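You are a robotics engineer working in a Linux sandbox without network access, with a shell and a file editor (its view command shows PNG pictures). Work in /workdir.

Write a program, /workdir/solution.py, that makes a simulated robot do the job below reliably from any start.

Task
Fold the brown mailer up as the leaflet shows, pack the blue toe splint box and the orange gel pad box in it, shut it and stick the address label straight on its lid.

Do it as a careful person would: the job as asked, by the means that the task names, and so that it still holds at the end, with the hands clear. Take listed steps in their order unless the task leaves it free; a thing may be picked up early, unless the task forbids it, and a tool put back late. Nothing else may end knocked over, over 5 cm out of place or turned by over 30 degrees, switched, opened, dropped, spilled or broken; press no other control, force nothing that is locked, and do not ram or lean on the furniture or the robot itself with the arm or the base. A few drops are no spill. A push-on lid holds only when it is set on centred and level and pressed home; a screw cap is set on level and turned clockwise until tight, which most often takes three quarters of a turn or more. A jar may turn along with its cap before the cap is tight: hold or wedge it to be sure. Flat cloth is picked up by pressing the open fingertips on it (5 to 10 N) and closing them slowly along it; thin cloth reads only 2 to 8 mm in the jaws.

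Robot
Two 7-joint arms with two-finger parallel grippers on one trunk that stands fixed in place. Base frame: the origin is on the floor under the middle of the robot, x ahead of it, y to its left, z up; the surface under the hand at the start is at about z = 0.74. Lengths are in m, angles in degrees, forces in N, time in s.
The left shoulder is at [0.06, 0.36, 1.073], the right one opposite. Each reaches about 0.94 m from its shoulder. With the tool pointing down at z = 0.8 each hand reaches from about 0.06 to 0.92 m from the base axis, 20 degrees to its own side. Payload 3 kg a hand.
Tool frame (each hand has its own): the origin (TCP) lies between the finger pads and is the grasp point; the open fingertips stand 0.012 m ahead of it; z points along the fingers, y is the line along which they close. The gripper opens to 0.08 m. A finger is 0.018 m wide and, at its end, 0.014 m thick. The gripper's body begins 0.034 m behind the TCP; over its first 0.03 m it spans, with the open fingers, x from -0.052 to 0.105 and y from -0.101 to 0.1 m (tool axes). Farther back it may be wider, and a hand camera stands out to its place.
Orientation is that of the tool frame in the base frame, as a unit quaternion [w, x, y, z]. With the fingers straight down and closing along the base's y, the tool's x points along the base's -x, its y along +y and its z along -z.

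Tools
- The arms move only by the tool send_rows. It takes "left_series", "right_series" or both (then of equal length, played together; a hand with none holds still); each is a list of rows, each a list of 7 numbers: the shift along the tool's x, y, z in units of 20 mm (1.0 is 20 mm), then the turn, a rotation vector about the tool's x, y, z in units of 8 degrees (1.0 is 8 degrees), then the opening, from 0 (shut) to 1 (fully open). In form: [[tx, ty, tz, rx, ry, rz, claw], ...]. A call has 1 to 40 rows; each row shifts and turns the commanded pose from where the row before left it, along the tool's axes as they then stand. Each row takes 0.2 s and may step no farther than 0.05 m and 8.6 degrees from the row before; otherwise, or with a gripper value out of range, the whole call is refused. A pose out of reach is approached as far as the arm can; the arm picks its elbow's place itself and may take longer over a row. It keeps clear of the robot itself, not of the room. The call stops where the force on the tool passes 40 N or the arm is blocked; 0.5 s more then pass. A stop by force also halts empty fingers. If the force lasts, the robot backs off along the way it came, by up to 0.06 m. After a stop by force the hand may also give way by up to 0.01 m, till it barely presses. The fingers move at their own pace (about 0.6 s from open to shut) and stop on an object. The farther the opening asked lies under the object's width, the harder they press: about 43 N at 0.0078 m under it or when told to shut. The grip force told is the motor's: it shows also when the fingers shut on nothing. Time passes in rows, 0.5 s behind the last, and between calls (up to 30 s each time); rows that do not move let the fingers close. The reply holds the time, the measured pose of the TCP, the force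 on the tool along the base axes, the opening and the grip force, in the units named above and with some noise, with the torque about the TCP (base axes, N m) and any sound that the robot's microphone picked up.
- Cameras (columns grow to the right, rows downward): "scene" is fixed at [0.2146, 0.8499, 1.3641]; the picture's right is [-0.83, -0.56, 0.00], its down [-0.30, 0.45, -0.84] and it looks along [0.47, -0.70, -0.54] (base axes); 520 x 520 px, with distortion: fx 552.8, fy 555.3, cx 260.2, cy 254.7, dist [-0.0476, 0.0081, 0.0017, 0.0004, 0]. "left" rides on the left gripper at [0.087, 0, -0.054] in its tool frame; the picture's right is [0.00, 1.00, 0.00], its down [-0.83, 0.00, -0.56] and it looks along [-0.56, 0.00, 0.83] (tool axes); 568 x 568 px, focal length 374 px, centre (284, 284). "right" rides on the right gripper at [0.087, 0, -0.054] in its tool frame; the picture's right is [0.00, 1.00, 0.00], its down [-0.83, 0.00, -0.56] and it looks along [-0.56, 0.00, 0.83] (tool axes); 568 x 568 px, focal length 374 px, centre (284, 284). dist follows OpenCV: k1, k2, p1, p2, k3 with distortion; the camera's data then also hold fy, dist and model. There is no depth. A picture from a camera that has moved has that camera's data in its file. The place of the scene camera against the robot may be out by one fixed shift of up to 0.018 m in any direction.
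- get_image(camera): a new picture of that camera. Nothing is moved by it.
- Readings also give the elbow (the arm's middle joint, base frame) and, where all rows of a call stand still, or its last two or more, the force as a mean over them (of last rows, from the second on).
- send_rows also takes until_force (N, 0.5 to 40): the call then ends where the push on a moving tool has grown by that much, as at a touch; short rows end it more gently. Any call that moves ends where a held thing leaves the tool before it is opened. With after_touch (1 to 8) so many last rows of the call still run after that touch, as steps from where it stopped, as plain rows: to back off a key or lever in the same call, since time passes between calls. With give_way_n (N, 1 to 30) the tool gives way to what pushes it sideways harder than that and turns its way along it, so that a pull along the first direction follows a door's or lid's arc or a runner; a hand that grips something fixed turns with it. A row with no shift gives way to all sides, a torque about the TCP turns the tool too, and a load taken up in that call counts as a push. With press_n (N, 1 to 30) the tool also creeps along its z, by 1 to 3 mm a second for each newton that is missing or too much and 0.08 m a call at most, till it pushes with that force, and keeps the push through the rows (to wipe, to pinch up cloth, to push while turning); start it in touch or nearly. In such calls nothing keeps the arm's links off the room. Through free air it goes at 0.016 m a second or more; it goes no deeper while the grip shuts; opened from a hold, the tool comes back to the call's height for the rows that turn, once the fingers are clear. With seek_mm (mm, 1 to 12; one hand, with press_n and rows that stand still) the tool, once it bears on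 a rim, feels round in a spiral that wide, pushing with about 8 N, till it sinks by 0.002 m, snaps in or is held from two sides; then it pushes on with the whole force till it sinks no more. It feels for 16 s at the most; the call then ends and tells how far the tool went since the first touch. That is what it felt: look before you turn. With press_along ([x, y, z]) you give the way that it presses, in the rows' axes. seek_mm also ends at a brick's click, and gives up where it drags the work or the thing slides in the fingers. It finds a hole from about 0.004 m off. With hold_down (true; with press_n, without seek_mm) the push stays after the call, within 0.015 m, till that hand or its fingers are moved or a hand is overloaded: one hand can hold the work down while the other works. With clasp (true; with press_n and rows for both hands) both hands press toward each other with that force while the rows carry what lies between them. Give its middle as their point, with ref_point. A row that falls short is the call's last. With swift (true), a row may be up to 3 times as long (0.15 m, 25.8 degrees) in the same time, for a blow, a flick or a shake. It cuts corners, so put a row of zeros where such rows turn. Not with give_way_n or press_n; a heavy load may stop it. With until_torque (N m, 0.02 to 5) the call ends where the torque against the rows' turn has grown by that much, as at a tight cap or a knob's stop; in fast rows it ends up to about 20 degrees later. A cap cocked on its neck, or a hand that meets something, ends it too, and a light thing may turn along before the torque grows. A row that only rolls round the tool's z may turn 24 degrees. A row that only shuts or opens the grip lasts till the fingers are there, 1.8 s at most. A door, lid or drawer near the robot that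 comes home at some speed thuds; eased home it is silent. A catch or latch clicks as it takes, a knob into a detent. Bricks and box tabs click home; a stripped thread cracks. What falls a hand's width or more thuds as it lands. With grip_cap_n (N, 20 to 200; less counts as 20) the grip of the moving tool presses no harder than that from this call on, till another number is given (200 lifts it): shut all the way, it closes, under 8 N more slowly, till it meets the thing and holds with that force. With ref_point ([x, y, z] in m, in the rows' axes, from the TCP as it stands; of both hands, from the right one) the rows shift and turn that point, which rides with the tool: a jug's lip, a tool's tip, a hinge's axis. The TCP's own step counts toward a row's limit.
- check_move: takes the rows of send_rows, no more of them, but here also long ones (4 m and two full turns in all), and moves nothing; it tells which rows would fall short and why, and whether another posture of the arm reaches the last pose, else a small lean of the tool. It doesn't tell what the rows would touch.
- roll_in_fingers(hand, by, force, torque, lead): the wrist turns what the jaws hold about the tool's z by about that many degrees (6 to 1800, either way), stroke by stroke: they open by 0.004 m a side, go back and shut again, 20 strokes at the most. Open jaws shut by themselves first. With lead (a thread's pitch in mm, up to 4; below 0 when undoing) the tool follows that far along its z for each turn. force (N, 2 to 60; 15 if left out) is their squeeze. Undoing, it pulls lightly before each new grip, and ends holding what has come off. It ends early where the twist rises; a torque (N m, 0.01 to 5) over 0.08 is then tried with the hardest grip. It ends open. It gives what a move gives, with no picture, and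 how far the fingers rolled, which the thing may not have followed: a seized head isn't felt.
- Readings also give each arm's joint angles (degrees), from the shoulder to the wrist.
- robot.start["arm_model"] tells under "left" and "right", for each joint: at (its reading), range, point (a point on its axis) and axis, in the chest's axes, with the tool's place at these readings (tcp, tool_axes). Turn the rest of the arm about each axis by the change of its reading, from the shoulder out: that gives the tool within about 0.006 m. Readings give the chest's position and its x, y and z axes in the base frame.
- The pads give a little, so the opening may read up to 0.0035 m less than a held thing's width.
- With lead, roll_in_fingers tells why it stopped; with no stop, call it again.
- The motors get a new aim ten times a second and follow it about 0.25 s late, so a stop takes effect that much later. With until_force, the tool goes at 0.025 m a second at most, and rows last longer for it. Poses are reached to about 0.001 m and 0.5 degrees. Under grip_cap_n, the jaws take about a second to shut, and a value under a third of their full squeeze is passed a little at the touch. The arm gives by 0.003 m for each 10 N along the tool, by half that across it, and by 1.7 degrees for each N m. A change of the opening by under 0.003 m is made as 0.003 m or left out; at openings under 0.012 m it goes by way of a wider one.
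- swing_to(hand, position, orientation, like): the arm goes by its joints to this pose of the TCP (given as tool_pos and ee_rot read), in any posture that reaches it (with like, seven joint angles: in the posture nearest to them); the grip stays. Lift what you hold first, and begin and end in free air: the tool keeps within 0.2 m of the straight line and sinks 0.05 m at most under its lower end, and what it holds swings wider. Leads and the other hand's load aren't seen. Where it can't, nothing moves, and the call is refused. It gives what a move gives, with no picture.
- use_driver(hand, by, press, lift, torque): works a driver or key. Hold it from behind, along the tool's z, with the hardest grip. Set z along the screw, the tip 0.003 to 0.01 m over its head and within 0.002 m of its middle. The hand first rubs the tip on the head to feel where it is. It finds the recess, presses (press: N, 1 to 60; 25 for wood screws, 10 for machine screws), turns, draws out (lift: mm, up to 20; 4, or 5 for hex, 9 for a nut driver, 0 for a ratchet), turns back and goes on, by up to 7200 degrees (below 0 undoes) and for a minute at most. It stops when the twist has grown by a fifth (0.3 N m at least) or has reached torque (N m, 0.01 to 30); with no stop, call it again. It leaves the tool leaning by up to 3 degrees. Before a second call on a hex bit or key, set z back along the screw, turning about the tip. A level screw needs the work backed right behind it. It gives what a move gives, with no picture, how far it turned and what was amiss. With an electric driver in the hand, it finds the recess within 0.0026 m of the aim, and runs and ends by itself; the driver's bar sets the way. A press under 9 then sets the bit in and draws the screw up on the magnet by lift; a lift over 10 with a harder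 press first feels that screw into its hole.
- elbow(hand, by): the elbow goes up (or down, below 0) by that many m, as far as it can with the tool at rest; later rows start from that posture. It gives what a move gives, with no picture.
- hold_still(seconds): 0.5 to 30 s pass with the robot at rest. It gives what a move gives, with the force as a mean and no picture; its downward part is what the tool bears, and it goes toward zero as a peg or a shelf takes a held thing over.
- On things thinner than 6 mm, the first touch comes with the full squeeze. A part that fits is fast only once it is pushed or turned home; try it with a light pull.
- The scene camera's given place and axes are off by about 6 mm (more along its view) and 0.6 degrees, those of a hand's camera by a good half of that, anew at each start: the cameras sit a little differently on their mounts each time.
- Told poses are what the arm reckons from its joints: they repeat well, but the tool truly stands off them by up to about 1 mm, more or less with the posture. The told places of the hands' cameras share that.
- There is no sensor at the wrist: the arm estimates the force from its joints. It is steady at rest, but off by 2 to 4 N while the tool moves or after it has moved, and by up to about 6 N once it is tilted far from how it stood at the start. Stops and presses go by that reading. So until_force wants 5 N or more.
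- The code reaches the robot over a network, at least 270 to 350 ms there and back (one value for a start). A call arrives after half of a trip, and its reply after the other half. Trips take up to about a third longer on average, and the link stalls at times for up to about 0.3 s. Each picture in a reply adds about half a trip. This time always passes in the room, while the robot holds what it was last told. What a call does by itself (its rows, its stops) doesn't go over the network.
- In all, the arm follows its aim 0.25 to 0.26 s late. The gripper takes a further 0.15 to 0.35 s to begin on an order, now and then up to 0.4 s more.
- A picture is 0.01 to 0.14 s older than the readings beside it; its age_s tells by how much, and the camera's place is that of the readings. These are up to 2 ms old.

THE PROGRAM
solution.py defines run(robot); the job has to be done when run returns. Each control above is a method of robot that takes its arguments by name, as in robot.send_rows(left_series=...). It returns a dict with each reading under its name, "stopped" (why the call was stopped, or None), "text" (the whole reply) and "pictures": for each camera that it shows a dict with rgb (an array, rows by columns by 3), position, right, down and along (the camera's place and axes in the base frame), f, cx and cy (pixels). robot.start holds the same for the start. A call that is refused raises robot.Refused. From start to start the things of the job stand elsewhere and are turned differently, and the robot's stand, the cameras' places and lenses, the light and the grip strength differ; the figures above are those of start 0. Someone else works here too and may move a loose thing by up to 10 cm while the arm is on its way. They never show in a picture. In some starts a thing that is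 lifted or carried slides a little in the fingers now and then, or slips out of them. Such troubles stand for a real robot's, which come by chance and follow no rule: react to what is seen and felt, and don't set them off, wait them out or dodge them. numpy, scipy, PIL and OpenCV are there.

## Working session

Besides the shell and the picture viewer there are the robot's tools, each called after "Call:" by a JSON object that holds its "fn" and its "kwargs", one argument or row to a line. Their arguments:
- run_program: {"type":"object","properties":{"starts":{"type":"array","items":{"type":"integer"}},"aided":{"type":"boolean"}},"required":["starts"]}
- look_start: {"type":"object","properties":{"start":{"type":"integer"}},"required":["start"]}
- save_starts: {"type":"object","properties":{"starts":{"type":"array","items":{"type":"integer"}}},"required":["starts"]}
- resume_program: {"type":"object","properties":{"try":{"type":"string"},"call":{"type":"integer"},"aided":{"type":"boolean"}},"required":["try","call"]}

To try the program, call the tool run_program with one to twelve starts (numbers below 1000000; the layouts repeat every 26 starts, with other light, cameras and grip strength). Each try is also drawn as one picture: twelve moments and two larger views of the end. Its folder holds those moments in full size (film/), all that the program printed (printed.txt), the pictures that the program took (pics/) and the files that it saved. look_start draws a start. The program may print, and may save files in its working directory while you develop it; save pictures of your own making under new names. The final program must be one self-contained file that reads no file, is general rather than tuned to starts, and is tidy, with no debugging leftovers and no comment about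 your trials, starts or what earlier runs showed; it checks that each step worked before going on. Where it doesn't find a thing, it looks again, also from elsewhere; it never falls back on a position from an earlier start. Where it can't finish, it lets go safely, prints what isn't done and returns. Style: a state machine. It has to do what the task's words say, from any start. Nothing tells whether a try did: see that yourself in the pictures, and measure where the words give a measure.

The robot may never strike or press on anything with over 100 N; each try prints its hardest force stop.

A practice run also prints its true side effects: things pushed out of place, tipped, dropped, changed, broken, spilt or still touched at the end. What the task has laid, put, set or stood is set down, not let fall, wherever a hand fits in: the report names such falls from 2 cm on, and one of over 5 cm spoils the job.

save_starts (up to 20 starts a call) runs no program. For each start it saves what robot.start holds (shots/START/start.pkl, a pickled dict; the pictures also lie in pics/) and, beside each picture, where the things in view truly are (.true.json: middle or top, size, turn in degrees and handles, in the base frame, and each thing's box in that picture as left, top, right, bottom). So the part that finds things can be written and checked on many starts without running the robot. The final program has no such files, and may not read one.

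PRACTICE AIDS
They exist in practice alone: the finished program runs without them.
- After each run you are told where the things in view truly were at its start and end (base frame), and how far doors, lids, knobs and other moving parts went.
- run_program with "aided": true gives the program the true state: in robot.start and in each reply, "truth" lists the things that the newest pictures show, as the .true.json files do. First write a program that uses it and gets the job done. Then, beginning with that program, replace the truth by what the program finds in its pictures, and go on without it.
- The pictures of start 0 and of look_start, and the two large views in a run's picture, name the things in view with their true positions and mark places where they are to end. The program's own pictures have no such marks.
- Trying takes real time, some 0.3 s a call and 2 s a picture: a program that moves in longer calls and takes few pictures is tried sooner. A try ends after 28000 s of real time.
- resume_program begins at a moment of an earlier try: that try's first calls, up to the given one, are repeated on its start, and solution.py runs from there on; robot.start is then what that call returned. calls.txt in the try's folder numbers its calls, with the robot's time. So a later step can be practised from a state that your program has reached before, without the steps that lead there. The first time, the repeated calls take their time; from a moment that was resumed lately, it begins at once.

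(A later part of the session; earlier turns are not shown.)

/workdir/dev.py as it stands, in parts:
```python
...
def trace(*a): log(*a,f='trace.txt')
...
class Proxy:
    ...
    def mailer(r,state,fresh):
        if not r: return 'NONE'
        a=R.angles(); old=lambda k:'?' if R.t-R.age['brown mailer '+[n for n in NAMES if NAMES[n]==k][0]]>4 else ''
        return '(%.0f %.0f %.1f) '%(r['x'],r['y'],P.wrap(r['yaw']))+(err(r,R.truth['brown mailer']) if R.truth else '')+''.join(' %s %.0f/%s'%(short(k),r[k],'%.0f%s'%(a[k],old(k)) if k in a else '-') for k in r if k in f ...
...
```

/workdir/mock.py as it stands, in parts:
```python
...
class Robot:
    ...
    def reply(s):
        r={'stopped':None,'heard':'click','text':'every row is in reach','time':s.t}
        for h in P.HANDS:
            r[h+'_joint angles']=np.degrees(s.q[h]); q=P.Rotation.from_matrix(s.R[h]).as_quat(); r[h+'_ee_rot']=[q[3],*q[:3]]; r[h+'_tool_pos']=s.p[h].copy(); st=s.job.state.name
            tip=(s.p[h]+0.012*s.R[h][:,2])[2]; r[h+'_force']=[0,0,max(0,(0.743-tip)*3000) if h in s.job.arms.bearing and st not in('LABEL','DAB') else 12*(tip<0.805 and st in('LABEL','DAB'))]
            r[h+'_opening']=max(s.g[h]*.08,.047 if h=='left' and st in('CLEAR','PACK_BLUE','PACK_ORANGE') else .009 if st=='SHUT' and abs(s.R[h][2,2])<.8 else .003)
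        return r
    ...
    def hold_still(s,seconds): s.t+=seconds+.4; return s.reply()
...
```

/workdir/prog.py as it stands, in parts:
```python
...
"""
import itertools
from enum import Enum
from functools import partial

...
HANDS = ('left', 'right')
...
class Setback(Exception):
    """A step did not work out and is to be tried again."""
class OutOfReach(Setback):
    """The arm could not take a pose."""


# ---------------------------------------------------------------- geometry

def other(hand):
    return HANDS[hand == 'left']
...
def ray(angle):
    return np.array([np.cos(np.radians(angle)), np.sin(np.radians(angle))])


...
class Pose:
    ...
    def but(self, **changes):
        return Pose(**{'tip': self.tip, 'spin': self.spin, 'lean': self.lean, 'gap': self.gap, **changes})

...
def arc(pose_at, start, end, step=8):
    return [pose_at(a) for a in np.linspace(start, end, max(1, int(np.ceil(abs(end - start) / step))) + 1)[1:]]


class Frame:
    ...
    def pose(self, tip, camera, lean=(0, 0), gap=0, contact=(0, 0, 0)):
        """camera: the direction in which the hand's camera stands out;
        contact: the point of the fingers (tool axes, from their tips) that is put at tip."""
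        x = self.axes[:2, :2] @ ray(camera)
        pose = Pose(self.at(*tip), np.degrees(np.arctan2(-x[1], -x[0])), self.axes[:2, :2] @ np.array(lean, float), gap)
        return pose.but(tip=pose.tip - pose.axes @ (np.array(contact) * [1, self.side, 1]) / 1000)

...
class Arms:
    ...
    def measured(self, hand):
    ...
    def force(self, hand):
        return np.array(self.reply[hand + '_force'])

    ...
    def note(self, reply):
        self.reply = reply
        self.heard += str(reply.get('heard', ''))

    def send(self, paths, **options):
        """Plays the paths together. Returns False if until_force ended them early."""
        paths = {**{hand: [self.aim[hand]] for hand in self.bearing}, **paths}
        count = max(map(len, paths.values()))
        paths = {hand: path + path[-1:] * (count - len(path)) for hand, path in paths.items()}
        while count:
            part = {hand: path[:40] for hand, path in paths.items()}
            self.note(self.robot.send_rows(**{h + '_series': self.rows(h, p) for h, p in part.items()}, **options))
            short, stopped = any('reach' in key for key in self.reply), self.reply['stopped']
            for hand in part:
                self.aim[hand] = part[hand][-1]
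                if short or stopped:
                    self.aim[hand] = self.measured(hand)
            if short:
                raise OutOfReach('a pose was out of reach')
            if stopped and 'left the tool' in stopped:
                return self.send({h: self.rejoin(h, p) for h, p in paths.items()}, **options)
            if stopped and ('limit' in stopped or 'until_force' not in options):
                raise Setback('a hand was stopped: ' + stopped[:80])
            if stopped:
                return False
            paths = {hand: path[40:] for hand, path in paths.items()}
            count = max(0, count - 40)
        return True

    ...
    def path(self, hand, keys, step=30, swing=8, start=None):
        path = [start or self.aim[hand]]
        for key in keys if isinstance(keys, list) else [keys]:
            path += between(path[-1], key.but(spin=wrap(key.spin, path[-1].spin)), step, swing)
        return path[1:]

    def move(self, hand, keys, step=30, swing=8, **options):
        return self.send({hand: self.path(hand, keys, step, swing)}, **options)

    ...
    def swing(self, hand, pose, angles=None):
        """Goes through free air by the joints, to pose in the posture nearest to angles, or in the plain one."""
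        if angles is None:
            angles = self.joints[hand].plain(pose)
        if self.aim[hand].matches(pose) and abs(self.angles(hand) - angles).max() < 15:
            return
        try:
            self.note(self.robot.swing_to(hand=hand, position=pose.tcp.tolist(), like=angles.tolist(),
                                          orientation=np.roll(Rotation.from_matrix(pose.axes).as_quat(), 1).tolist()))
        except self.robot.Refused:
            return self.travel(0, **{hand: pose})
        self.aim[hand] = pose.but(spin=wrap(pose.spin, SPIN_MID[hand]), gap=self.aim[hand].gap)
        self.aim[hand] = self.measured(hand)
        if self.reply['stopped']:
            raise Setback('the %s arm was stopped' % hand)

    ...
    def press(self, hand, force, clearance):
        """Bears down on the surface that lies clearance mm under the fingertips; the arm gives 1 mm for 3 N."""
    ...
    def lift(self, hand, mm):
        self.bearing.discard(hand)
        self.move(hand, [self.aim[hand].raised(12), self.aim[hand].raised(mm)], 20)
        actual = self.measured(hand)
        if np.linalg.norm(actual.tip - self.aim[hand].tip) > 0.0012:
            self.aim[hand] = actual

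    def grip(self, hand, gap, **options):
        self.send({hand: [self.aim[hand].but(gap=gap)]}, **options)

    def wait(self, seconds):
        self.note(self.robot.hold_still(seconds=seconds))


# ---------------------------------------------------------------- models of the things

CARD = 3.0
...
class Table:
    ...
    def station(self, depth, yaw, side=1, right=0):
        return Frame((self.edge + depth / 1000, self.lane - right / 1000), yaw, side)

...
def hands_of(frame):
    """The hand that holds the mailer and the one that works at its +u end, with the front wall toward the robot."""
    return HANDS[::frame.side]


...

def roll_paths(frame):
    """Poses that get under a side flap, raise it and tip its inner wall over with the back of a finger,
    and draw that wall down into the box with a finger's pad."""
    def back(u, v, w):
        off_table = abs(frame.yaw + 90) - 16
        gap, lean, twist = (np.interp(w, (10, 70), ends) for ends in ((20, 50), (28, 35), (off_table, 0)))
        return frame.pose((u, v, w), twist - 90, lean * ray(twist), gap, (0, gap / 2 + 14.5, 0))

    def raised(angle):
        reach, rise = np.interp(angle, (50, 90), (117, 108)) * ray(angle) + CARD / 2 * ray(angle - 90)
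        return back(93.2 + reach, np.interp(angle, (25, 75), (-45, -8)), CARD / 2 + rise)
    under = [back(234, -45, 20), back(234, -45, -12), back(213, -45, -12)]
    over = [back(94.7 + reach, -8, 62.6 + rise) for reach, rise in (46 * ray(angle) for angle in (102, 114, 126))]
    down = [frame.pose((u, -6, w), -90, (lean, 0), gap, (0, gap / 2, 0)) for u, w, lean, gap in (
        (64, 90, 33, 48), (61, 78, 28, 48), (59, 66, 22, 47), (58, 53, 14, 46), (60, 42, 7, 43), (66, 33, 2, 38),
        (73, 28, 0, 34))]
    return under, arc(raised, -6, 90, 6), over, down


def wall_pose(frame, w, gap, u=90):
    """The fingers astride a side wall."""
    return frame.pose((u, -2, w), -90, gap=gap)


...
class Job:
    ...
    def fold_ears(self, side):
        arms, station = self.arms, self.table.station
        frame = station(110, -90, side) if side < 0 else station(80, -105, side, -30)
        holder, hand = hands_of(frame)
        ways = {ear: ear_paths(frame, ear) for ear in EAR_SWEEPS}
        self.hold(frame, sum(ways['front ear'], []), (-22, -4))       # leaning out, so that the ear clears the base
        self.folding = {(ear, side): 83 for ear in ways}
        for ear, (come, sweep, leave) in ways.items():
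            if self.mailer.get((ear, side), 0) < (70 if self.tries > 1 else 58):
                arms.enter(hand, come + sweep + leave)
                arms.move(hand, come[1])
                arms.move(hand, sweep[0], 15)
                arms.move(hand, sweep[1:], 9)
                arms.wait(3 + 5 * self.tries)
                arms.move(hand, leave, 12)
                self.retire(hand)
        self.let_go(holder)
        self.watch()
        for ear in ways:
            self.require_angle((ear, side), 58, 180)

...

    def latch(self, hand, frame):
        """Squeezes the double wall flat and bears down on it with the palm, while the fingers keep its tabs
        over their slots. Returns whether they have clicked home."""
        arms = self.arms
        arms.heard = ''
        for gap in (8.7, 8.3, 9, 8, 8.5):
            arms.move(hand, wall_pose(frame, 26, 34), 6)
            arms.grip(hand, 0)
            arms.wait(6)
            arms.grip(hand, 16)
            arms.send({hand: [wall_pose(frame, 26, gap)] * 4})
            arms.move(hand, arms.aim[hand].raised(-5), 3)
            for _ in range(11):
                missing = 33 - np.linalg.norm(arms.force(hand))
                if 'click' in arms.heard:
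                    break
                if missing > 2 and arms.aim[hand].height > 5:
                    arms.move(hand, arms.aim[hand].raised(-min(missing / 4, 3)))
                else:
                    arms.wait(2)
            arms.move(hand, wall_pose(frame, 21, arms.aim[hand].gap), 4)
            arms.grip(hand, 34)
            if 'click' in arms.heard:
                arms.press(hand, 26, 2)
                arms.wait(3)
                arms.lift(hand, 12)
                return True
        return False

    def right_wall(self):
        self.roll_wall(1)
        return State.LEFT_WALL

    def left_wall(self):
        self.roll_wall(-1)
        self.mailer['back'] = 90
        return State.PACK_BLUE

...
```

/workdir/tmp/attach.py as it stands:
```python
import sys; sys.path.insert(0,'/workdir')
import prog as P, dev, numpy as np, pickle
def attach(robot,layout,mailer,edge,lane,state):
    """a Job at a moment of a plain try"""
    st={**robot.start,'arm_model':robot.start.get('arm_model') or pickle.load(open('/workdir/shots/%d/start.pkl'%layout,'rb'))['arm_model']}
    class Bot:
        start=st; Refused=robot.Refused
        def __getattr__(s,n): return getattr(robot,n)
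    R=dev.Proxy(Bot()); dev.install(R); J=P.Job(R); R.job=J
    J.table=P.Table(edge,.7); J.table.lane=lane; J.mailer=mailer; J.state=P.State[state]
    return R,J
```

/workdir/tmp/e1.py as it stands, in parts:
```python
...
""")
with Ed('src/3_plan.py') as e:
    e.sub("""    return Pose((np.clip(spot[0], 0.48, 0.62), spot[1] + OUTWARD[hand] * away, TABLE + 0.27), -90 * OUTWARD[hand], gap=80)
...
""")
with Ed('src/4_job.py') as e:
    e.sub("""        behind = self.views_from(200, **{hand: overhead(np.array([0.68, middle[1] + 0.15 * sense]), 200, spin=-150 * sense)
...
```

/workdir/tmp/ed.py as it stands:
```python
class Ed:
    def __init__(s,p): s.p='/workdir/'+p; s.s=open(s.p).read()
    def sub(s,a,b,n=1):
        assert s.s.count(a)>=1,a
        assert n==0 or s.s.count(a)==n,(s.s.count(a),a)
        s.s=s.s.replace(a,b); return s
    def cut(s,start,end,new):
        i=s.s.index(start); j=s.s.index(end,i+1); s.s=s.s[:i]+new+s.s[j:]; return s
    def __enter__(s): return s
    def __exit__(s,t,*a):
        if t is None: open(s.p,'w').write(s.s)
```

```bash
cd /workdir && python3 - <<'E'
import sys; sys.path.insert(0,'tmp')
from ed import Ed
with Ed('src/1_motion.py') as e:
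    e.sub('''    """The arm could not take a pose."""
''','''    """The arm could not take a pose."""


class Stopped(Setback):
    """The robot stopped a hand because of the force on it."""
''')
    e.sub("raise Setback('a hand was stopped: ' + stopped[:80])","raise Stopped('a hand was stopped by force')")
    e.sub("raise Setback('the %s arm was stopped' % hand)","raise Stopped('the %s arm was stopped' % hand)")
    e.sub('''        self.note(self.robot.hold_still(seconds=seconds))
''','''        self.note(self.robot.hold_still(seconds=seconds))
        if self.reply['stopped']:
            self.aim = {hand: self.measured(hand) for hand in HANDS}
            raise Stopped('a hand was overloaded at rest')
''')
with Ed('src/3_plan.py') as e:
    e.cut('def roll_paths(frame):','def wall_pose(','''def roll_paths(frame, sprung):
    """Poses that get under a side flap, raise it and tip its inner wall over with the back of a finger,
    and draw that wall down into the box with a finger's pad. A flap that has been rolled before and
    has sprung back halfway is swept upright by both fingers instead."""
    def back(u, v, w):
        off_table = abs(frame.yaw + 90) - 16
        gap, lean, twist = (np.interp(w, (10, 70), ends) for ends in ((20, 50), (28, 35), (off_table, 0)))
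        return frame.pose((u, v, w), twist - 90, lean * ray(twist), gap, (0, gap / 2 + 14.5, 0))

    def pad(u, w, lean=38, gap=60):
        return frame.pose((u, -6, w), -90, (lean, 0), gap, (0, gap / 2, 0))

    def raised(angle):
        reach, rise = np.interp(angle, (50, 90), (117, 108)) * ray(angle) + CARD / 2 * ray(angle - 90)
        return back(93.2 + reach, np.interp(angle, (25, 75), (-45, -8)), CARD / 2 + rise)
    down = [pad(*key) for key in ((64, 90, 33, 48), (61, 78, 28, 48), (59, 66, 22, 47), (58, 53, 14, 46),
                                  (60, 42, 7, 43), (66, 33, 2, 38), (73, 28, 0, 34))]
    if sprung:
        return [pad(200, 110), pad(200, 82), pad(160, 82)], [pad(135, 82)], [pad(53, 82)], down[1:]
    under = [back(234, -45, 20), back(234, -45, -12), back(213, -45, -12)]
    over = [back(94.7 + reach, -8, 62.6 + rise) for reach, rise in (46 * ray(angle) for angle in (102, 114, 126))]
    return under, arc(raised, -6, 90, 6), over, down


''')
with Ed('src/4_job.py') as e:
    e.sub('''        arms, station = self.arms, self.table.station
        frame = station(25, -90, side, 110) if side < 0 else station(80, -105, side)
        holder, hand = hands_of(frame)
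        under, up, over, down = roll_paths(frame)
''','''        arms, station, angle = self.arms, self.table.station, self.mailer.get(('outer', side), 0)
        if angle > 75 and 'click' in arms.heard:
            return
        frame = station(25, -90, side, 110) if side < 0 else station(80, -105, side)
        holder, hand = hands_of(frame)
        under, up, over, down = roll_paths(frame, sprung=angle > 35)
''')
    e.cut('    def latch(self, hand, frame):','    def right_wall(self):','''    def latch(self, hand, frame):
        """Squeezes the double wall flat and bears down on it, with another gap between the fingers each time.
        Returns whether its tabs have clicked home."""
        arms = self.arms
        arms.heard = ''
        for gap in (8.7, 8.3, 9, 8, 8.5):
            arms.move(hand, wall_pose(frame, 26, 34), 6)
            arms.grip(hand, 0)
            arms.wait(6)
            arms.grip(hand, 16)
            arms.send({hand: [wall_pose(frame, 26, gap)] * 4})
            with suppress(Stopped):
                self.bear_down(hand)
            arms.move(hand, wall_pose(frame, 21, arms.aim[hand].gap), 4)
            arms.grip(hand, 34)
            if 'click' in arms.heard:
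                with suppress(Stopped):
                    arms.press(hand, 26, 2)
                    arms.wait(3)
                arms.lift(hand, 12)
                return True
        return False

    def bear_down(self, hand):
        """Presses the palm on the wall, while the fingers keep its tabs over their slots, till they click."""
        arms = self.arms
        arms.move(hand, arms.aim[hand].raised(-5), 3)
        for _ in range(11):
            missing = 33 - np.linalg.norm(arms.force(hand))
            if 'click' in arms.heard:
                break
            if missing > 2 and arms.aim[hand].height > 5:
                arms.move(hand, arms.aim[hand].raised(-min(missing / 4, 3)))
            else:
                arms.wait(2)

''')
with Ed('src/1_motion.py') as e:
    e.sub('import itertools\n','import itertools\nfrom contextlib import suppress\n')
E
cat src/*.py > prog.py; awk 'length>120' prog.py
cat > solution.py <<'E'
import sys; sys.path.insert(0,'/workdir/tmp')
from attach import *
def run(robot):
    m={'x':481,'y':101,'yaw':-105,'back':80,'lid':-65,'tuck':50,'front':90}
    R,J=attach(robot,5,m,.401,.1,'RIGHT_WALL'); a=J.arms
    a.aim['left']=a.aim['left'].but(gap=0); a.aim['right']=a.aim['right'].but(gap=34)
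    call=R.call
    def call2(name,**kw):
        r=call(name,**kw); dev.trace('      grip %.0f'%r['right_grasp_force']); return r
    R.call=call2
    print(J.latch('right',J.table.station(80,-105,1)))
E
grep -h "CLEAR t" runs/0[6-9]*_start5/log.txt | tail -2
```

```text
== CLEAR t18.3 real 41 edge 0.400 left 0.698 lane 0.10
```

Call:
{"fn": "resume_program", "kwargs": {
  "try": "101_start20285",
  "call": 254,
  "aided": true
}}

```text
start 20285: the program ran to its end; ended at 671 s after 37 calls; force stops 1, the hardest at 50 N; side effects: parcel front is still touched; parcel right roll is still touched; picture: runs/103_start20285/film.png
truly, at the start (base frame, m): brown mailer middle [0.534, 0.105, 0.741], turned -126.0 degrees; blue toe splint box middle [0.542, 0.38, 0.749], turned -178.0 degrees; brown mailer inside top [0.537, 0.103, 0.743], turned -126.0 degrees; orange gel pad box middle [0.688, 0.383, 0.748], turned -164.0 degrees; address label middle [0.567, -0.317, 0.815], turned -54.0 degrees; brown mailer left front ear middle [0.532, 0.248, 0.741], turned to -0.0 degrees (shut 90.0, open 0.0); brown mailer front wall middle [0.464, 0.156, 0.741], turned to 0.0 degrees (shut 90.0, open 0.0); brown mailer left outer wall middle [0.607, 0.206, 0.741], turned to -0.0 degrees (shut 90.0, open 0.0); brown mailer left wall top middle [0.626, 0.233, 0.741], turned to 0.0 degrees (shut 90.0, open 0.0); brown mailer left inner wall middle [0.646, 0.26, 0.741], turned to 0.0 degrees (shut 90.0, open 0.0); brown mailer right lid wing middle [0.613, -0.081, 0.741], turned to 0.0 degrees (shut 90.0, open 0.0); brown mailer right back ear middle [0.536, -0.038, 0.741], turned to 0.0 degrees (shut 90.0, open 0.0); label feeder middle [0.602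, -0.292, 0.777], turned -54.0 degrees; brown mailer lid middle [0.674, 0.004, 0.741], turned to -0.0 degrees (shut 90.0, open 0.0); brown mailer tuck flap middle [0.74, -0.044, 0.741], turned to -0.0 degrees (shut 90.0, open 0.0); brown mailer right front ear middle [0.397, 0.062, 0.741], turned to -0.0 degrees (shut 90.0, open 0.0)
truly, at the end (base frame, m): brown mailer middle [0.481, 0.101, 0.742], turned -105.0 degrees; orange gel pad box middle [0.694, 0.422, 0.748], turned -164.0 degrees; address label middle [0.567, -0.317, 0.815], turned -54.0 degrees; brown mailer right outer wall middle [0.457, 0.011, 0.772], turned to 89.5 degrees (shut 90.0, open 0.0); brown mailer right inner wall middle [0.459, 0.018, 0.773], turned to 91.3 degrees (shut 90.0, open 0.0); brown mailer right front ear middle [0.427, 0.022, 0.771], turned to 89.5 degrees (shut 90.0, open 0.0); brown mailer right wall top middle [0.458, 0.014, 0.803], turned to 88.0 degrees (shut 90.0, open 0.0); brown mailer right back ear middle [0.489, 0.006, 0.772], turned to 89.5 degrees (shut 90.0, open 0.0); brown mailer left front ear middle [0.473, 0.198, 0.771], turned to 86.4 degrees (shut 90.0, open 0.0); brown mailer front wall middle [0.426, 0.116, 0.772], turned to 89.9 degrees (shut 90.0, open 0.0); brown mailer left outer wall middle [0.512, 0.221, 0.742], turned to 0.4 degrees (shut 90.0, open 0.0); brown mailer left back ear middle [0.537, 0.185, 0.772], turned to 76.2 degrees (shut 90.0, open 0.0); brown mailer back wall middle [0.536, 0.087, 0.772], turned to 87.9 degrees (shut 90.0, open 0.0); brown mailer right lid wing middle [0.558, -0.005, 0.845], turned to 86.8 degrees (shut 90.0, open 0.0); brown mailer left inner wall middle [0.529, 0.286, 0.743], turned to -0.0 degrees (shut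 90.0, open 0.0); brown mailer lid middle [0.587, 0.073, 0.824], turned to -64.8 degrees (shut 90.0, open 0.0)
truly, parts that move: brown mailer left front ear turns from 90 (shut) to 0 (open) degrees: -0 at the start, -0 to 151.4 on the way, 86.4 at the end; brown mailer front wall turns from 90 (shut) to 0 (open) degrees: 0 at the start, 0 to 130.8 on the way, 89.9 at the end; brown mailer left outer wall turns from 90 (shut) to 0 (open) degrees: -0 at the start, -0.3 to 0.4 on the way, 0.4 at the end; brown mailer left wall top turns from 90 (shut) to 0 (open) degrees: 0 at the start, 0 to 0.2 on the way, 0.1 at the end; brown mailer left inner wall turns from 90 (shut) to 0 (open) degrees: 0 at the start, 0 to 0 on the way, -0 at the end; brown mailer right lid wing turns from 90 (shut) to 0 (open) degrees: 0 at the start, 0 to 149.9 on the way, 86.8 at the end; brown mailer right back ear turns from 90 (shut) to 0 (open) degrees: 0 at the start, -72.2 to 140.6 on the way, 89.5 at the end; brown mailer lid turns from 90 (shut) to 0 (open) degrees: -0 at the start, -114.1 to 3.9 on the way, -64.8 at the end
True
```

```bash
cd /workdir && ls && diff prog.py tmp/prog_101.py; cat solution.py | tail -40; cat tmp/attach.py; cat rs.py
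```

```text
__pycache__
core.py
d1.py
d2.py
d3.py
d4.py
d5.py
d6.py
d7.py
d8.py
data.py
dev.py
geom.py
last.sh
lib.py
mk.sh
mock.py
mont.py
ops.py
pics
prog.py
rect.py
rs.py
runs
shots
solution.py
src
start0
tmp
tr.sh
v1.py
v2.py
v3.py
v4.py
v5.py
v6.py
v7.py
v8.py
vis.py
9d8
< from contextlib import suppress
36,39d34
< class Stopped(Setback):
<     """The robot stopped a hand because of the force on it."""
< 
< 
282c277
<                 raise Stopped('a hand was stopped by force')
---
>                 raise Setback('a hand was stopped: ' + stopped[:80])
347c342
<             raise Stopped('the %s arm was stopped' % hand)
---
>             raise Setback('the %s arm was stopped' % hand)
402,404d396
<         if self.reply['stopped']:
<             self.aim = {hand: self.measured(hand) for hand in HANDS}
<             raise Stopped('a hand was overloaded at rest')
1019c1011
< def roll_paths(frame, sprung):
---
> def roll_paths(frame):
1021,1022c1013
<     and draw that wall down into the box with a finger's pad. A flap that has been rolled before and
<     has sprung back halfway is swept upright by both fingers instead."""
---
>     and draw that wall down into the box with a finger's pad."""
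1028,1030d1018
<     def pad(u, w, lean=38, gap=60):
<         return frame.pose((u, -6, w), -90, (lean, 0), gap, (0, gap / 2, 0))
< 
1034,1037d1021
<     down = [pad(*key) for key in ((64, 90, 33, 48), (61, 78, 28, 48), (59, 66, 22, 47), (58, 53, 14, 46),
<                                   (60, 42, 7, 43), (66, 33, 2, 38), (73, 28, 0, 34))]
<     if sprung:
<         return [pad(200, 110), pad(200, 82), pad(160, 82)], [pad(135, 82)], [pad(53, 82)], down[1:]
1039a1024,1026
>     down = [frame.pose((u, -6, w), -90, (lean, 0), gap, (0, gap / 2, 0)) for u, w, lean, gap in (
>         (64, 90, 33, 48), (61, 78, 28, 48), (59, 66, 22, 47), (58, 53, 14, 46), (60, 42, 7, 43), (66, 33, 2, 38),
>         (73, 28, 0, 34))]
1563,1565c1550
<         arms, station, angle = self.arms, self.table.station, self.mailer.get(('outer', side), 0)
<         if angle > 75 and 'click' in arms.heard:
<             return
---
>         arms, station = self.arms, self.table.station
1568c1553
<         under, up, over, down = roll_paths(frame, sprung=angle > 35)
---
>         under, up, over, down = roll_paths(frame)
1588,1589c1573,1574
<         """Squeezes the double wall flat and bears down on it, with another gap between the fingers each time.
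<         Returns whether its tabs have clicked home."""
---
>         """Squeezes the double wall flat and bears down on it with the palm, while the fingers keep its tabs
>         over their slots. Returns whether they have clicked home."""
1598,1599c1583,1591
<             with suppress(Stopped):
<                 self.bear_down(hand)
---
>             arms.move(hand, arms.aim[hand].raised(-5), 3)
>             for _ in range(11):
>                 missing = 33 - np.linalg.norm(arms.force(hand))
>                 if 'click' in arms.heard:
>                     break
>                 if missing > 2 and arms.aim[hand].height > 5:
>                     arms.move(hand, arms.aim[hand].raised(-min(missing / 4, 3)))
>                 else:
>                     arms.wait(2)
1603,1605c1595,1596
<                 with suppress(Stopped):
<                     arms.press(hand, 26, 2)
<                     arms.wait(3)
---
>                 arms.press(hand, 26, 2)
>                 arms.wait(3)
1609,1621d1599
< 
<     def bear_down(self, hand):
<         """Presses the palm on the wall, while the fingers keep its tabs over their slots, till they click."""
<         arms = self.arms
<         arms.move(hand, arms.aim[hand].raised(-5), 3)
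<         for _ in range(11):
<             missing = 33 - np.linalg.norm(arms.force(hand))
<             if 'click' in arms.heard:
<                 break
<             if missing > 2 and arms.aim[hand].height > 5:
<                 arms.move(hand, arms.aim[hand].raised(-min(missing / 4, 3)))
<             else:
<                 arms.wait(2)
import sys; sys.path.insert(0,'/workdir/tmp')
from attach import *
def run(robot):
    m={'x':481,'y':101,'yaw':-105,'back':80,'lid':-65,'tuck':50,'front':90}
    R,J=attach(robot,5,m,.401,.1,'RIGHT_WALL'); a=J.arms
    a.aim['left']=a.aim['left'].but(gap=0); a.aim['right']=a.aim['right'].but(gap=34)
    call=R.call
    def call2(name,**kw):
        r=call(name,**kw); dev.trace('      grip %.0f'%r['right_grasp_force']); return r
    R.call=call2
    print(J.latch('right',J.table.station(80,-105,1)))
import sys; sys.path.insert(0,'/workdir')
import prog as P, dev, numpy as np, pickle
def attach(robot,layout,mailer,edge,lane,state):
    """a Job at a moment of a plain try"""
    st={**robot.start,'arm_model':robot.start.get('arm_model') or pickle.load(open('/workdir/shots/%d/start.pkl'%layout,'rb'))['arm_model']}
    class Bot:
        start=st; Refused=robot.Refused
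        def __getattr__(s,n): return getattr(robot,n)
    R=dev.Proxy(Bot()); dev.install(R); J=P.Job(R); R.job=J
    J.table=P.Table(edge,.7); J.table.lane=lane; J.mailer=mailer; J.state=P.State[state]
    return R,J
import sys,glob,re,os
os.system('cat /workdir/src/*.py > /workdir/prog.py')
extra=sys.argv[3] if len(sys.argv)>3 else 'tries=2'
if sys.argv[1]=='-': res=None; extra=sys.argv[2] if len(sys.argv)>2 else 'tries=2'
else:
    res=(sys.argv[1],sys.argv[2])
    for d in sorted(d for r in sys.argv[1].split(',') for d in glob.glob('/workdir/runs/%s*'%r)):
      for n in sys.argv[2].split(','):
        m=re.search(r'== %s t([\d.]+)'%n,open(d+'/log.txt').read())
        if not m: continue
        t=float(m.group(1)); c=min((l.split() for l in open(d+'/calls.txt')),key=lambda l:abs(float(l[1])-t)); print(os.path.basename(d),n,'call',c,t)
open('/workdir/solution.py','w').write("import sys; sys.path.insert(0,'/workdir')\nimport dev\ndef run(robot): dev.run(robot,resume=%r,%s)\n"%(res,extra))
```

```bash
cd /workdir && cat src/1_motion.py
```

```text
"""Folds a roll-end mailer, packs two small boxes in it, shuts it and labels its lid.

Places in the base frame are in m. Places in the frame of a thing (u, v, w) are in mm;
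the mailer's u runs along its front wall, its v toward the lid and its w up from the table.
A flat flap can only be lifted where it overhangs the table, so the mailer is turned from
step to step to bring the next flap over the front edge.
"""
import itertools
from contextlib import suppress
from enum import Enum
from functools import partial

import cv2
import numpy as np
from scipy.ndimage import map_coordinates
from scipy.optimize import least_squares
from scipy.spatial.distance import cdist
from scipy.spatial.transform import Rotation

TABLE = 0.74
HANDS = ('left', 'right')
OUTWARD = {'left': 1, 'right': -1}
SHOULDER = {'left': np.array([0.06, 0.36]), 'right': np.array([0.06, -0.36])}
SPIN_MID = {'left': -60, 'right': 60}       # middle of the range in which each wrist turns
UP = np.array([0, 0, 1.0])


class Setback(Exception):
    """A step did not work out and is to be tried again."""


class OutOfReach(Setback):
    """The arm could not take a pose."""


class Stopped(Setback):
    """The robot stopped a hand because of the force on it."""


# ---------------------------------------------------------------- geometry

def other(hand):
    return HANDS[hand == 'left']


def turn(degrees):
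    return Rotation.from_rotvec(np.radians(degrees)).as_matrix()


def wrap(angle, middle=0, period=360):
    return (angle - middle + period / 2) % period - period / 2 + middle


def ray(angle):
    return np.array([np.cos(np.radians(angle)), np.sin(np.radians(angle))])


def oblong(u0, u1, v0, v1):
    return [(u0, v0), (u1, v0), (u1, v1), (u0, v1)]


class Pose:
    """A hand: the point between its fingertips, its spin about the vertical (0 with the camera
    toward the robot), its lean (degrees toward x and y) and the gap of its fingers (mm)."""

    def __init__(self, tip, spin, lean=(0, 0), gap=0):
        self.tip, self.spin, self.lean, self.gap = np.array(tip, float), spin, np.array(lean, float), gap
        self.axes = turn([-lean[1], lean[0], 0]) @ turn([0, 0, spin]) @ np.diag([-1.0, 1, -1])
        self.tcp = self.tip - 0.012 * self.axes[:, 2]

    def but(self, **changes):
        return Pose(**{'tip': self.tip, 'spin': self.spin, 'lean': self.lean, 'gap': self.gap, **changes})

    def raised(self, mm):
        return self.but(tip=self.tip + UP * mm / 1000)

    def above(self, height):
        return self.raised(max(0, height - self.height))

    def backed(self, mm):
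        return self.but(tip=self.tip - self.axes[:, 2] * mm / 1000)

    def matches(self, pose):
        return np.linalg.norm(self.tip - pose.tip) < 0.003 and abs(self.axes - pose.axes).max() < 0.02

    def points(self, mm):
        return self.tcp + np.asarray(mm) @ self.axes.T / 1000

    @property
    def height(self):
        return (self.tip[2] - TABLE) * 1000


def between(a, b, step=30, swing=8):
    """Poses from a (left out) to b, at most step mm and swing degrees apart."""
    angle = np.hypot(b.spin - a.spin, np.linalg.norm(b.lean - a.lean))
    count = max(1, int(np.ceil(max(np.linalg.norm(b.tip - a.tip) * 1000 / step, angle / swing))))
    return [Pose(a.tip + (b.tip - a.tip) * k, a.spin + (b.spin - a.spin) * k,
                 a.lean + (b.lean - a.lean) * k, a.gap + (b.gap - a.gap) * k)
            for k in np.arange(1, count + 1) / count]


def arc(pose_at, start, end, step=8):
    return [pose_at(a) for a in np.linspace(start, end, max(1, int(np.ceil(abs(end - start) / step))) + 1)[1:]]


class Frame:
    """The frame of a thing on the table; with side -1 its u is mirrored."""

    def __init__(self, centre, yaw, side=1):
        self.centre, self.yaw, self.side = np.array([centre[0], centre[1], TABLE]), yaw, side
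        self.axes = turn([0, 0, yaw]) @ np.diag([side, 1.0, 1])

    def at(self, u, v, w=0):
        return self.centre + self.axes @ np.array([u, v, w]) / 1000

    def of(self, point):
        return (point - self.centre) @ self.axes * 1000

    def sided(self, side):
        return Frame(self.centre, self.yaw, side)

    def pose(self, tip, camera, lean=(0, 0), gap=0, contact=(0, 0, 0)):
        """camera: the direction in which the hand's camera stands out;
        contact: the point of the fingers (tool axes, from their tips) that is put at tip."""
        x = self.axes[:2, :2] @ ray(camera)
        pose = Pose(self.at(*tip), np.degrees(np.arctan2(-x[1], -x[0])), self.axes[:2, :2] @ np.array(lean, float), gap)
        return pose.but(tip=pose.tip - pose.axes @ (np.array(contact) * [1, self.side, 1]) / 1000)

    def shifted(self, pose, u=0, v=0, w=0):
        return pose.but(tip=pose.tip + self.at(u, v, w) - self.centre)


# The hand as balls (x, y, z, radius in tool axes): body, camera, cable block, wrist and fingers.
HAND_BALLS = np.array([(0, y, z, 30) for y in range(-81, 82, 27) for z in (-56, -82)]
                      + [(95, 0, -66, 26), (55, 0, -83, 16), (-41, 0, -63, 26), (0, 58, -132, 38)]
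                      + [(0, 0, z, 50) for z in range(-260, -129, 43)] + [(0, 0, -12, 26)], float)


def hand_balls(tcp, axes):
    return np.c_[tcp * 1000 + HAND_BALLS[:, :3] @ axes.T, HAND_BALLS[:, 3]]


def gap_between(a, b):
    """The gap (mm) between two sets of balls."""
    return (cdist(a[:, :3], b[:, :3]) - a[:, 3, None] - b[:, 3]).min()


def hand_gap(a, b):
    return gap_between(hand_balls(a.tcp, a.axes), hand_balls(b.tcp, b.axes))


class Joints:
    """The joints of an arm (degrees). The robot follows rows with as little motion of them as it can."""

    def __init__(self, start, hand):
        model, chest = start['arm_model'][hand], np.array(start['chest axes'])
        self.hand, self.zero, self.range = hand, np.array(model['at']), np.array(model['range'])
        self.points = np.array([*model['point'], model['tcp']]) @ chest + start['chest position']
        self.axes, self.tool = np.array(model['axis']) @ chest, (np.array(model['tool_axes']) @ chest).T

    def links(self, angles):
        """The points of the joints and the TCP, the joints' axes and the tool's axes."""
        rotation, points, axes = np.eye(3), [self.points[0]], []
        for i, bend in enumerate(turn(self.axes * (angles - self.zero)[:, None])):
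            axes.append(rotation @ self.axes[i])
            rotation = rotation @ bend
            points.append(points[-1] + rotation @ (self.points[i + 1] - self.points[i]))
        return np.array(points), np.array(axes), rotation @ self.tool

    def solve(self, angles, pose):
        """The posture for pose that the arm comes to from angles; None if there is none."""
        for _ in range(25):
            points, axes, tool = self.links(angles)
            error = np.r_[pose.tcp - points[7], 0.3 * Rotation.from_matrix(pose.axes @ tool.T).as_rotvec()]
            if np.linalg.norm(error) < 5e-4:
                return angles
            rates = np.c_[np.cross(axes, points[7] - points[:7]), 0.3 * axes]
            step = np.degrees(rates @ np.linalg.solve(rates.T @ rates + 1e-4 * np.eye(6), error))
            angles = np.clip(angles + step * min(1, 12 / abs(step).max()), *self.range.T)
        return None

    def rough(self, pose, twist=0, roll=0, bend=50):
        """A first guess of the posture for pose, by the twist of the upper arm and the roll and bend of the wrist."""
        ahead, aside = pose.tcp[:2] - SHOULDER[self.hand]
        bearing = np.degrees(np.arctan2(-OUTWARD[self.hand] * aside, ahead))
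        spin = OUTWARD[self.hand] * wrap(pose.spin, SPIN_MID[self.hand])
        return np.array([bearing - 0.8 * twist, 35 - pose.height / 7, twist, 130, roll, bend, bearing + spin - roll])

    def plain(self, pose):
        angles = self.solve(self.rough(pose), pose)
        return self.rough(pose) if angles is None else angles

    def courses(self, path):
        """The postures along a path from each way of taking its first pose, with a merit: a course
        is the better the farther it keeps from the joints' ends and the less it twists and whips."""
        courses = []
        for twist, wrist in itertools.product(range(-60, 73, 12), ((0, 30), (90, 25), (-90, 25), (0, -15))):
            way = [self.solve(self.rough(path[0], twist, *wrist), path[0])]
            if way[0] is None or abs(way[0][2]) > 70 or any(abs(way[0] - known[0]).max() < 7 for _, known in courses):
                continue
            while len(way) <= len(path) and way[-1] is not None:
                way.append(self.solve(way[-1], path[len(way) - 1]))
            way = np.array([angles for angles in way if angles is not None])
            slack = min((way - self.range[:, 0]).min(), (self.range[:, 1] - way).min(), 15)
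            whip = max(abs(np.diff(way, axis=0)).max(), 12) - 12
            courses.append((slack - whip - abs(way[0, 2]) / 6 - 50 * (len(path) + 1 - len(way)), way))
        return courses

    def balls(self, way):
        """The room that the forearm with the wrist takes in these postures, and that of the hand."""
        arm, hand = [], []
        for points, axes, tool in map(self.links, way):
            elbow, wrist, flange = points[3], points[4], points[7] - 0.207 * tool[:, 2]
            centres = [*np.linspace(elbow, wrist, 7)[:6], wrist + 0.03 * axes[5], wrist - 0.03 * axes[5], flange]
            arm.append(np.c_[np.array(centres) * 1000, [75] * 5 + [60] * 3 + [52]])
            hand.append(hand_balls(points[7], tool))
        return np.vstack(arm), np.vstack(hand)


# ---------------------------------------------------------------- motion

class Arms:
    """Moves the hands along lists of poses and keeps track of where they were sent."""

    def __init__(self, robot):
        self.robot, self.reply = robot, robot.start
        self.bearing = set()        # hands that press on the work and must keep their aim
        self.heard = ''
        self.joints = {hand: Joints(robot.start, hand) for hand in HANDS}
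        self.aim = {}
        for hand in HANDS:
            self.aim[hand] = self.measured(hand)

    def measured(self, hand):
        w, x, y, z = self.reply[hand + '_ee_rot']
        axes = Rotation.from_quat([x, y, z, w]).as_matrix()
        back = -axes[:, 2]
        tilt = max(np.hypot(back[0], back[1]), 1e-9)
        lean = back[:2] / tilt * np.degrees(np.arctan2(tilt, back[2]))
        camera = turn([lean[1], -lean[0], 0]) @ axes[:, 0]
        aim = self.aim.get(hand)
        spin = wrap(np.degrees(np.arctan2(-camera[1], -camera[0])), aim.spin if aim else SPIN_MID[hand])
        return Pose(self.reply[hand + '_tool_pos'] - 0.012 * back, spin, lean, aim.gap if aim else self.opening(hand))

    def force(self, hand):
        return np.array(self.reply[hand + '_force'])

    def opening(self, hand):
        return self.reply[hand + '_opening'] * 1000

    def rows(self, hand, path):
        rows = []
        for a, b in zip([self.aim[hand]] + path, path):
            shift = a.axes.T @ (b.tcp - a.tcp) / 0.02
            swing = np.degrees(Rotation.from_matrix(a.axes.T @ b.axes).as_rotvec()) / 8
            rows.append([float(x) for x in (*shift, *swing, np.clip(b.gap / 80, 0, 1))])
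        return rows

    def note(self, reply):
        self.reply = reply
        self.heard += str(reply.get('heard', ''))

    def send(self, paths, **options):
        """Plays the paths together. Returns False if until_force ended them early."""
        paths = {**{hand: [self.aim[hand]] for hand in self.bearing}, **paths}
        count = max(map(len, paths.values()))
        paths = {hand: path + path[-1:] * (count - len(path)) for hand, path in paths.items()}
        while count:
            part = {hand: path[:40] for hand, path in paths.items()}
            self.note(self.robot.send_rows(**{h + '_series': self.rows(h, p) for h, p in part.items()}, **options))
            short, stopped = any('reach' in key for key in self.reply), self.reply['stopped']
            for hand in part:
                self.aim[hand] = part[hand][-1]
                if short or stopped:
                    self.aim[hand] = self.measured(hand)
            if short:
                raise OutOfReach('a pose was out of reach')
            if stopped and 'left the tool' in stopped:
                return self.send({h: self.rejoin(h, p) for h, p in paths.items()}, **options)
            if stopped and ('limit' in stopped or 'until_force' not in options):
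                raise Stopped('a hand was stopped by force')
            if stopped:
                return False
            paths = {hand: path[40:] for hand, path in paths.items()}
            count = max(0, count - 40)
        return True

    def rejoin(self, hand, path):
        """What is left of an interrupted path."""
        aim = self.aim[hand]
        nearest = int(np.argmin([np.linalg.norm(p.tip - aim.tip) + 1e-3 * abs(p.spin - aim.spin) for p in path]))
        return between(aim, path[nearest], 10) + path[nearest + 1:]

    def path(self, hand, keys, step=30, swing=8, start=None):
        path = [start or self.aim[hand]]
        for key in keys if isinstance(keys, list) else [keys]:
            path += between(path[-1], key.but(spin=wrap(key.spin, path[-1].spin)), step, swing)
        return path[1:]

    def move(self, hand, keys, step=30, swing=8, **options):
        return self.send({hand: self.path(hand, keys, step, swing)}, **options)

    def routes(self, hand, goal, height):
        """Ways up to height, across and down: turning on the way, at its end, or at its start."""
        start, goal = self.aim[hand], goal.but(spin=wrap(goal.spin, SPIN_MID[hand]))
        a, b = start.above(height), goal.above(height)
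        rise = between(start, a, 35) if a.height > start.height + 0.1 else []
        sink = between(b, goal, 25) if b.height > goal.height + 0.1 else []
        turning = [a.but(tip=b.tip), b.but(tip=a.tip)]
        return [rise + across + sink for across in
                [between(a, b, 40)] + [between(a, via, 40) + between(via, b, 40) for via in turning]]

    def travel(self, height, **goals):
        """Takes one hand or both to their goals by the quickest ways that keep them apart."""
        self.bearing -= set(goals)
        ways = [self.routes(h, goals[h], height) if h in goals else [[self.aim[h]]] for h in HANDS]
        plans = []
        for left, right in itertools.product(*ways):
            plans += [(left, right), ([self.aim['left']] * len(right) + left, right),
                      (left, [self.aim['right']] * len(left) + right)][:3 if len(goals) == 2 else 1]
        enough = min(25, hand_gap(*self.aim.values()) - 2, hand_gap(ways[0][0][-1], ways[1][0][-1]) - 2)

        def merit(plan):
            count = max(map(len, plan))
            gap = min(hand_gap(*(path[min(i, len(path) - 1)] for path in plan)) for i in range(count))
            return min(gap, enough), -count
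        self.send({hand: path for hand, path in zip(HANDS, max(plans, key=merit)) if hand in goals})

    def angles(self, hand):
        return np.array(self.reply[hand + '_joint angles'])

    def swing(self, hand, pose, angles=None):
        """Goes through free air by the joints, to pose in the posture nearest to angles, or in the plain one."""
        if angles is None:
            angles = self.joints[hand].plain(pose)
        if self.aim[hand].matches(pose) and abs(self.angles(hand) - angles).max() < 15:
            return
        try:
            self.note(self.robot.swing_to(hand=hand, position=pose.tcp.tolist(), like=angles.tolist(),
                                          orientation=np.roll(Rotation.from_matrix(pose.axes).as_quat(), 1).tolist()))
        except self.robot.Refused:
            return self.travel(0, **{hand: pose})
        self.aim[hand] = pose.but(spin=wrap(pose.spin, SPIN_MID[hand]), gap=self.aim[hand].gap)
        self.aim[hand] = self.measured(hand)
        if self.reply['stopped']:
            raise Stopped('the %s arm was stopped' % hand)

    def courses(self, hand, keys):
        return self.joints[hand].courses(keys[:1] + self.path(hand, keys[1:], 25, 8, keys[0]))

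    def enter(self, hand, keys, work=None, after=()):
        """Swings the hand to the first of the keys, in a posture from which it can follow them and those after.
        The posture leaves the arms most room along the keys or, if the other hand has work ahead, during that."""
        def merit(pair):
            (own, _, (arm, fist)), (theirs, (other_arm, other_fist)) = pair
            room = min(gap_between(arm, np.vstack([other_arm, other_fist])), gap_between(fist, other_arm))
            return own + theirs + min(room, 70)
        partner, last = other(hand), len(self.path(hand, keys[1:], 25, 8, keys[0]))
        ours = [(own, way[0], self.joints[hand].balls(way[last::-2][:1 if work else None]))
                for own, way in self.courses(hand, [*keys, *after])]
        others = [(own, self.joints[partner].balls(way[::-2]))
                  for own, way in (self.courses(partner, work) if work else [(0, [self.angles(partner)])])]
        if not (ours and others):
            raise OutOfReach('the work is out of reach')
        self.swing(hand, keys[0], max(itertools.product(ours, others), key=merit)[0][1])

    def release(self, tops):
        """Raises the hands to these poses and opens them."""
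        self.bearing -= set(tops)
        if any(self.aim[hand].gap < 80 or not self.aim[hand].matches(top) for hand, top in tops.items()):
            self.send({hand: self.path(hand, [top, top.but(gap=80)]) for hand, top in tops.items()})

    def feel(self, hand, goal):
        """Goes slowly to a goal that should be free."""
        if not self.move(hand, goal, 5, until_force=12):
            raise Setback('the %s hand met something' % hand)

    def press(self, hand, force, clearance):
        """Bears down on the surface that lies clearance mm under the fingertips; the arm gives 1 mm for 3 N."""
        idle = self.force(hand)[2]
        self.bearing.add(hand)
        self.move(hand, self.aim[hand].raised(-clearance - force / 3), 2.5)
        for _ in range(4):
            missing = force - (self.force(hand)[2] - idle)
            if abs(missing) < 3:
                break
            self.move(hand, self.aim[hand].raised(-missing / 3), 2.5)

    def lift(self, hand, mm):
        self.bearing.discard(hand)
        self.move(hand, [self.aim[hand].raised(12), self.aim[hand].raised(mm)], 20)
        actual = self.measured(hand)
        if np.linalg.norm(actual.tip - self.aim[hand].tip) > 0.0012:
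            self.aim[hand] = actual

    def grip(self, hand, gap, **options):
        self.send({hand: [self.aim[hand].but(gap=gap)]}, **options)

    def wait(self, seconds):
        self.note(self.robot.hold_still(seconds=seconds))
        if self.reply['stopped']:
            self.aim = {hand: self.measured(hand) for hand in HANDS}
            raise Stopped('a hand was overloaded at rest')
```

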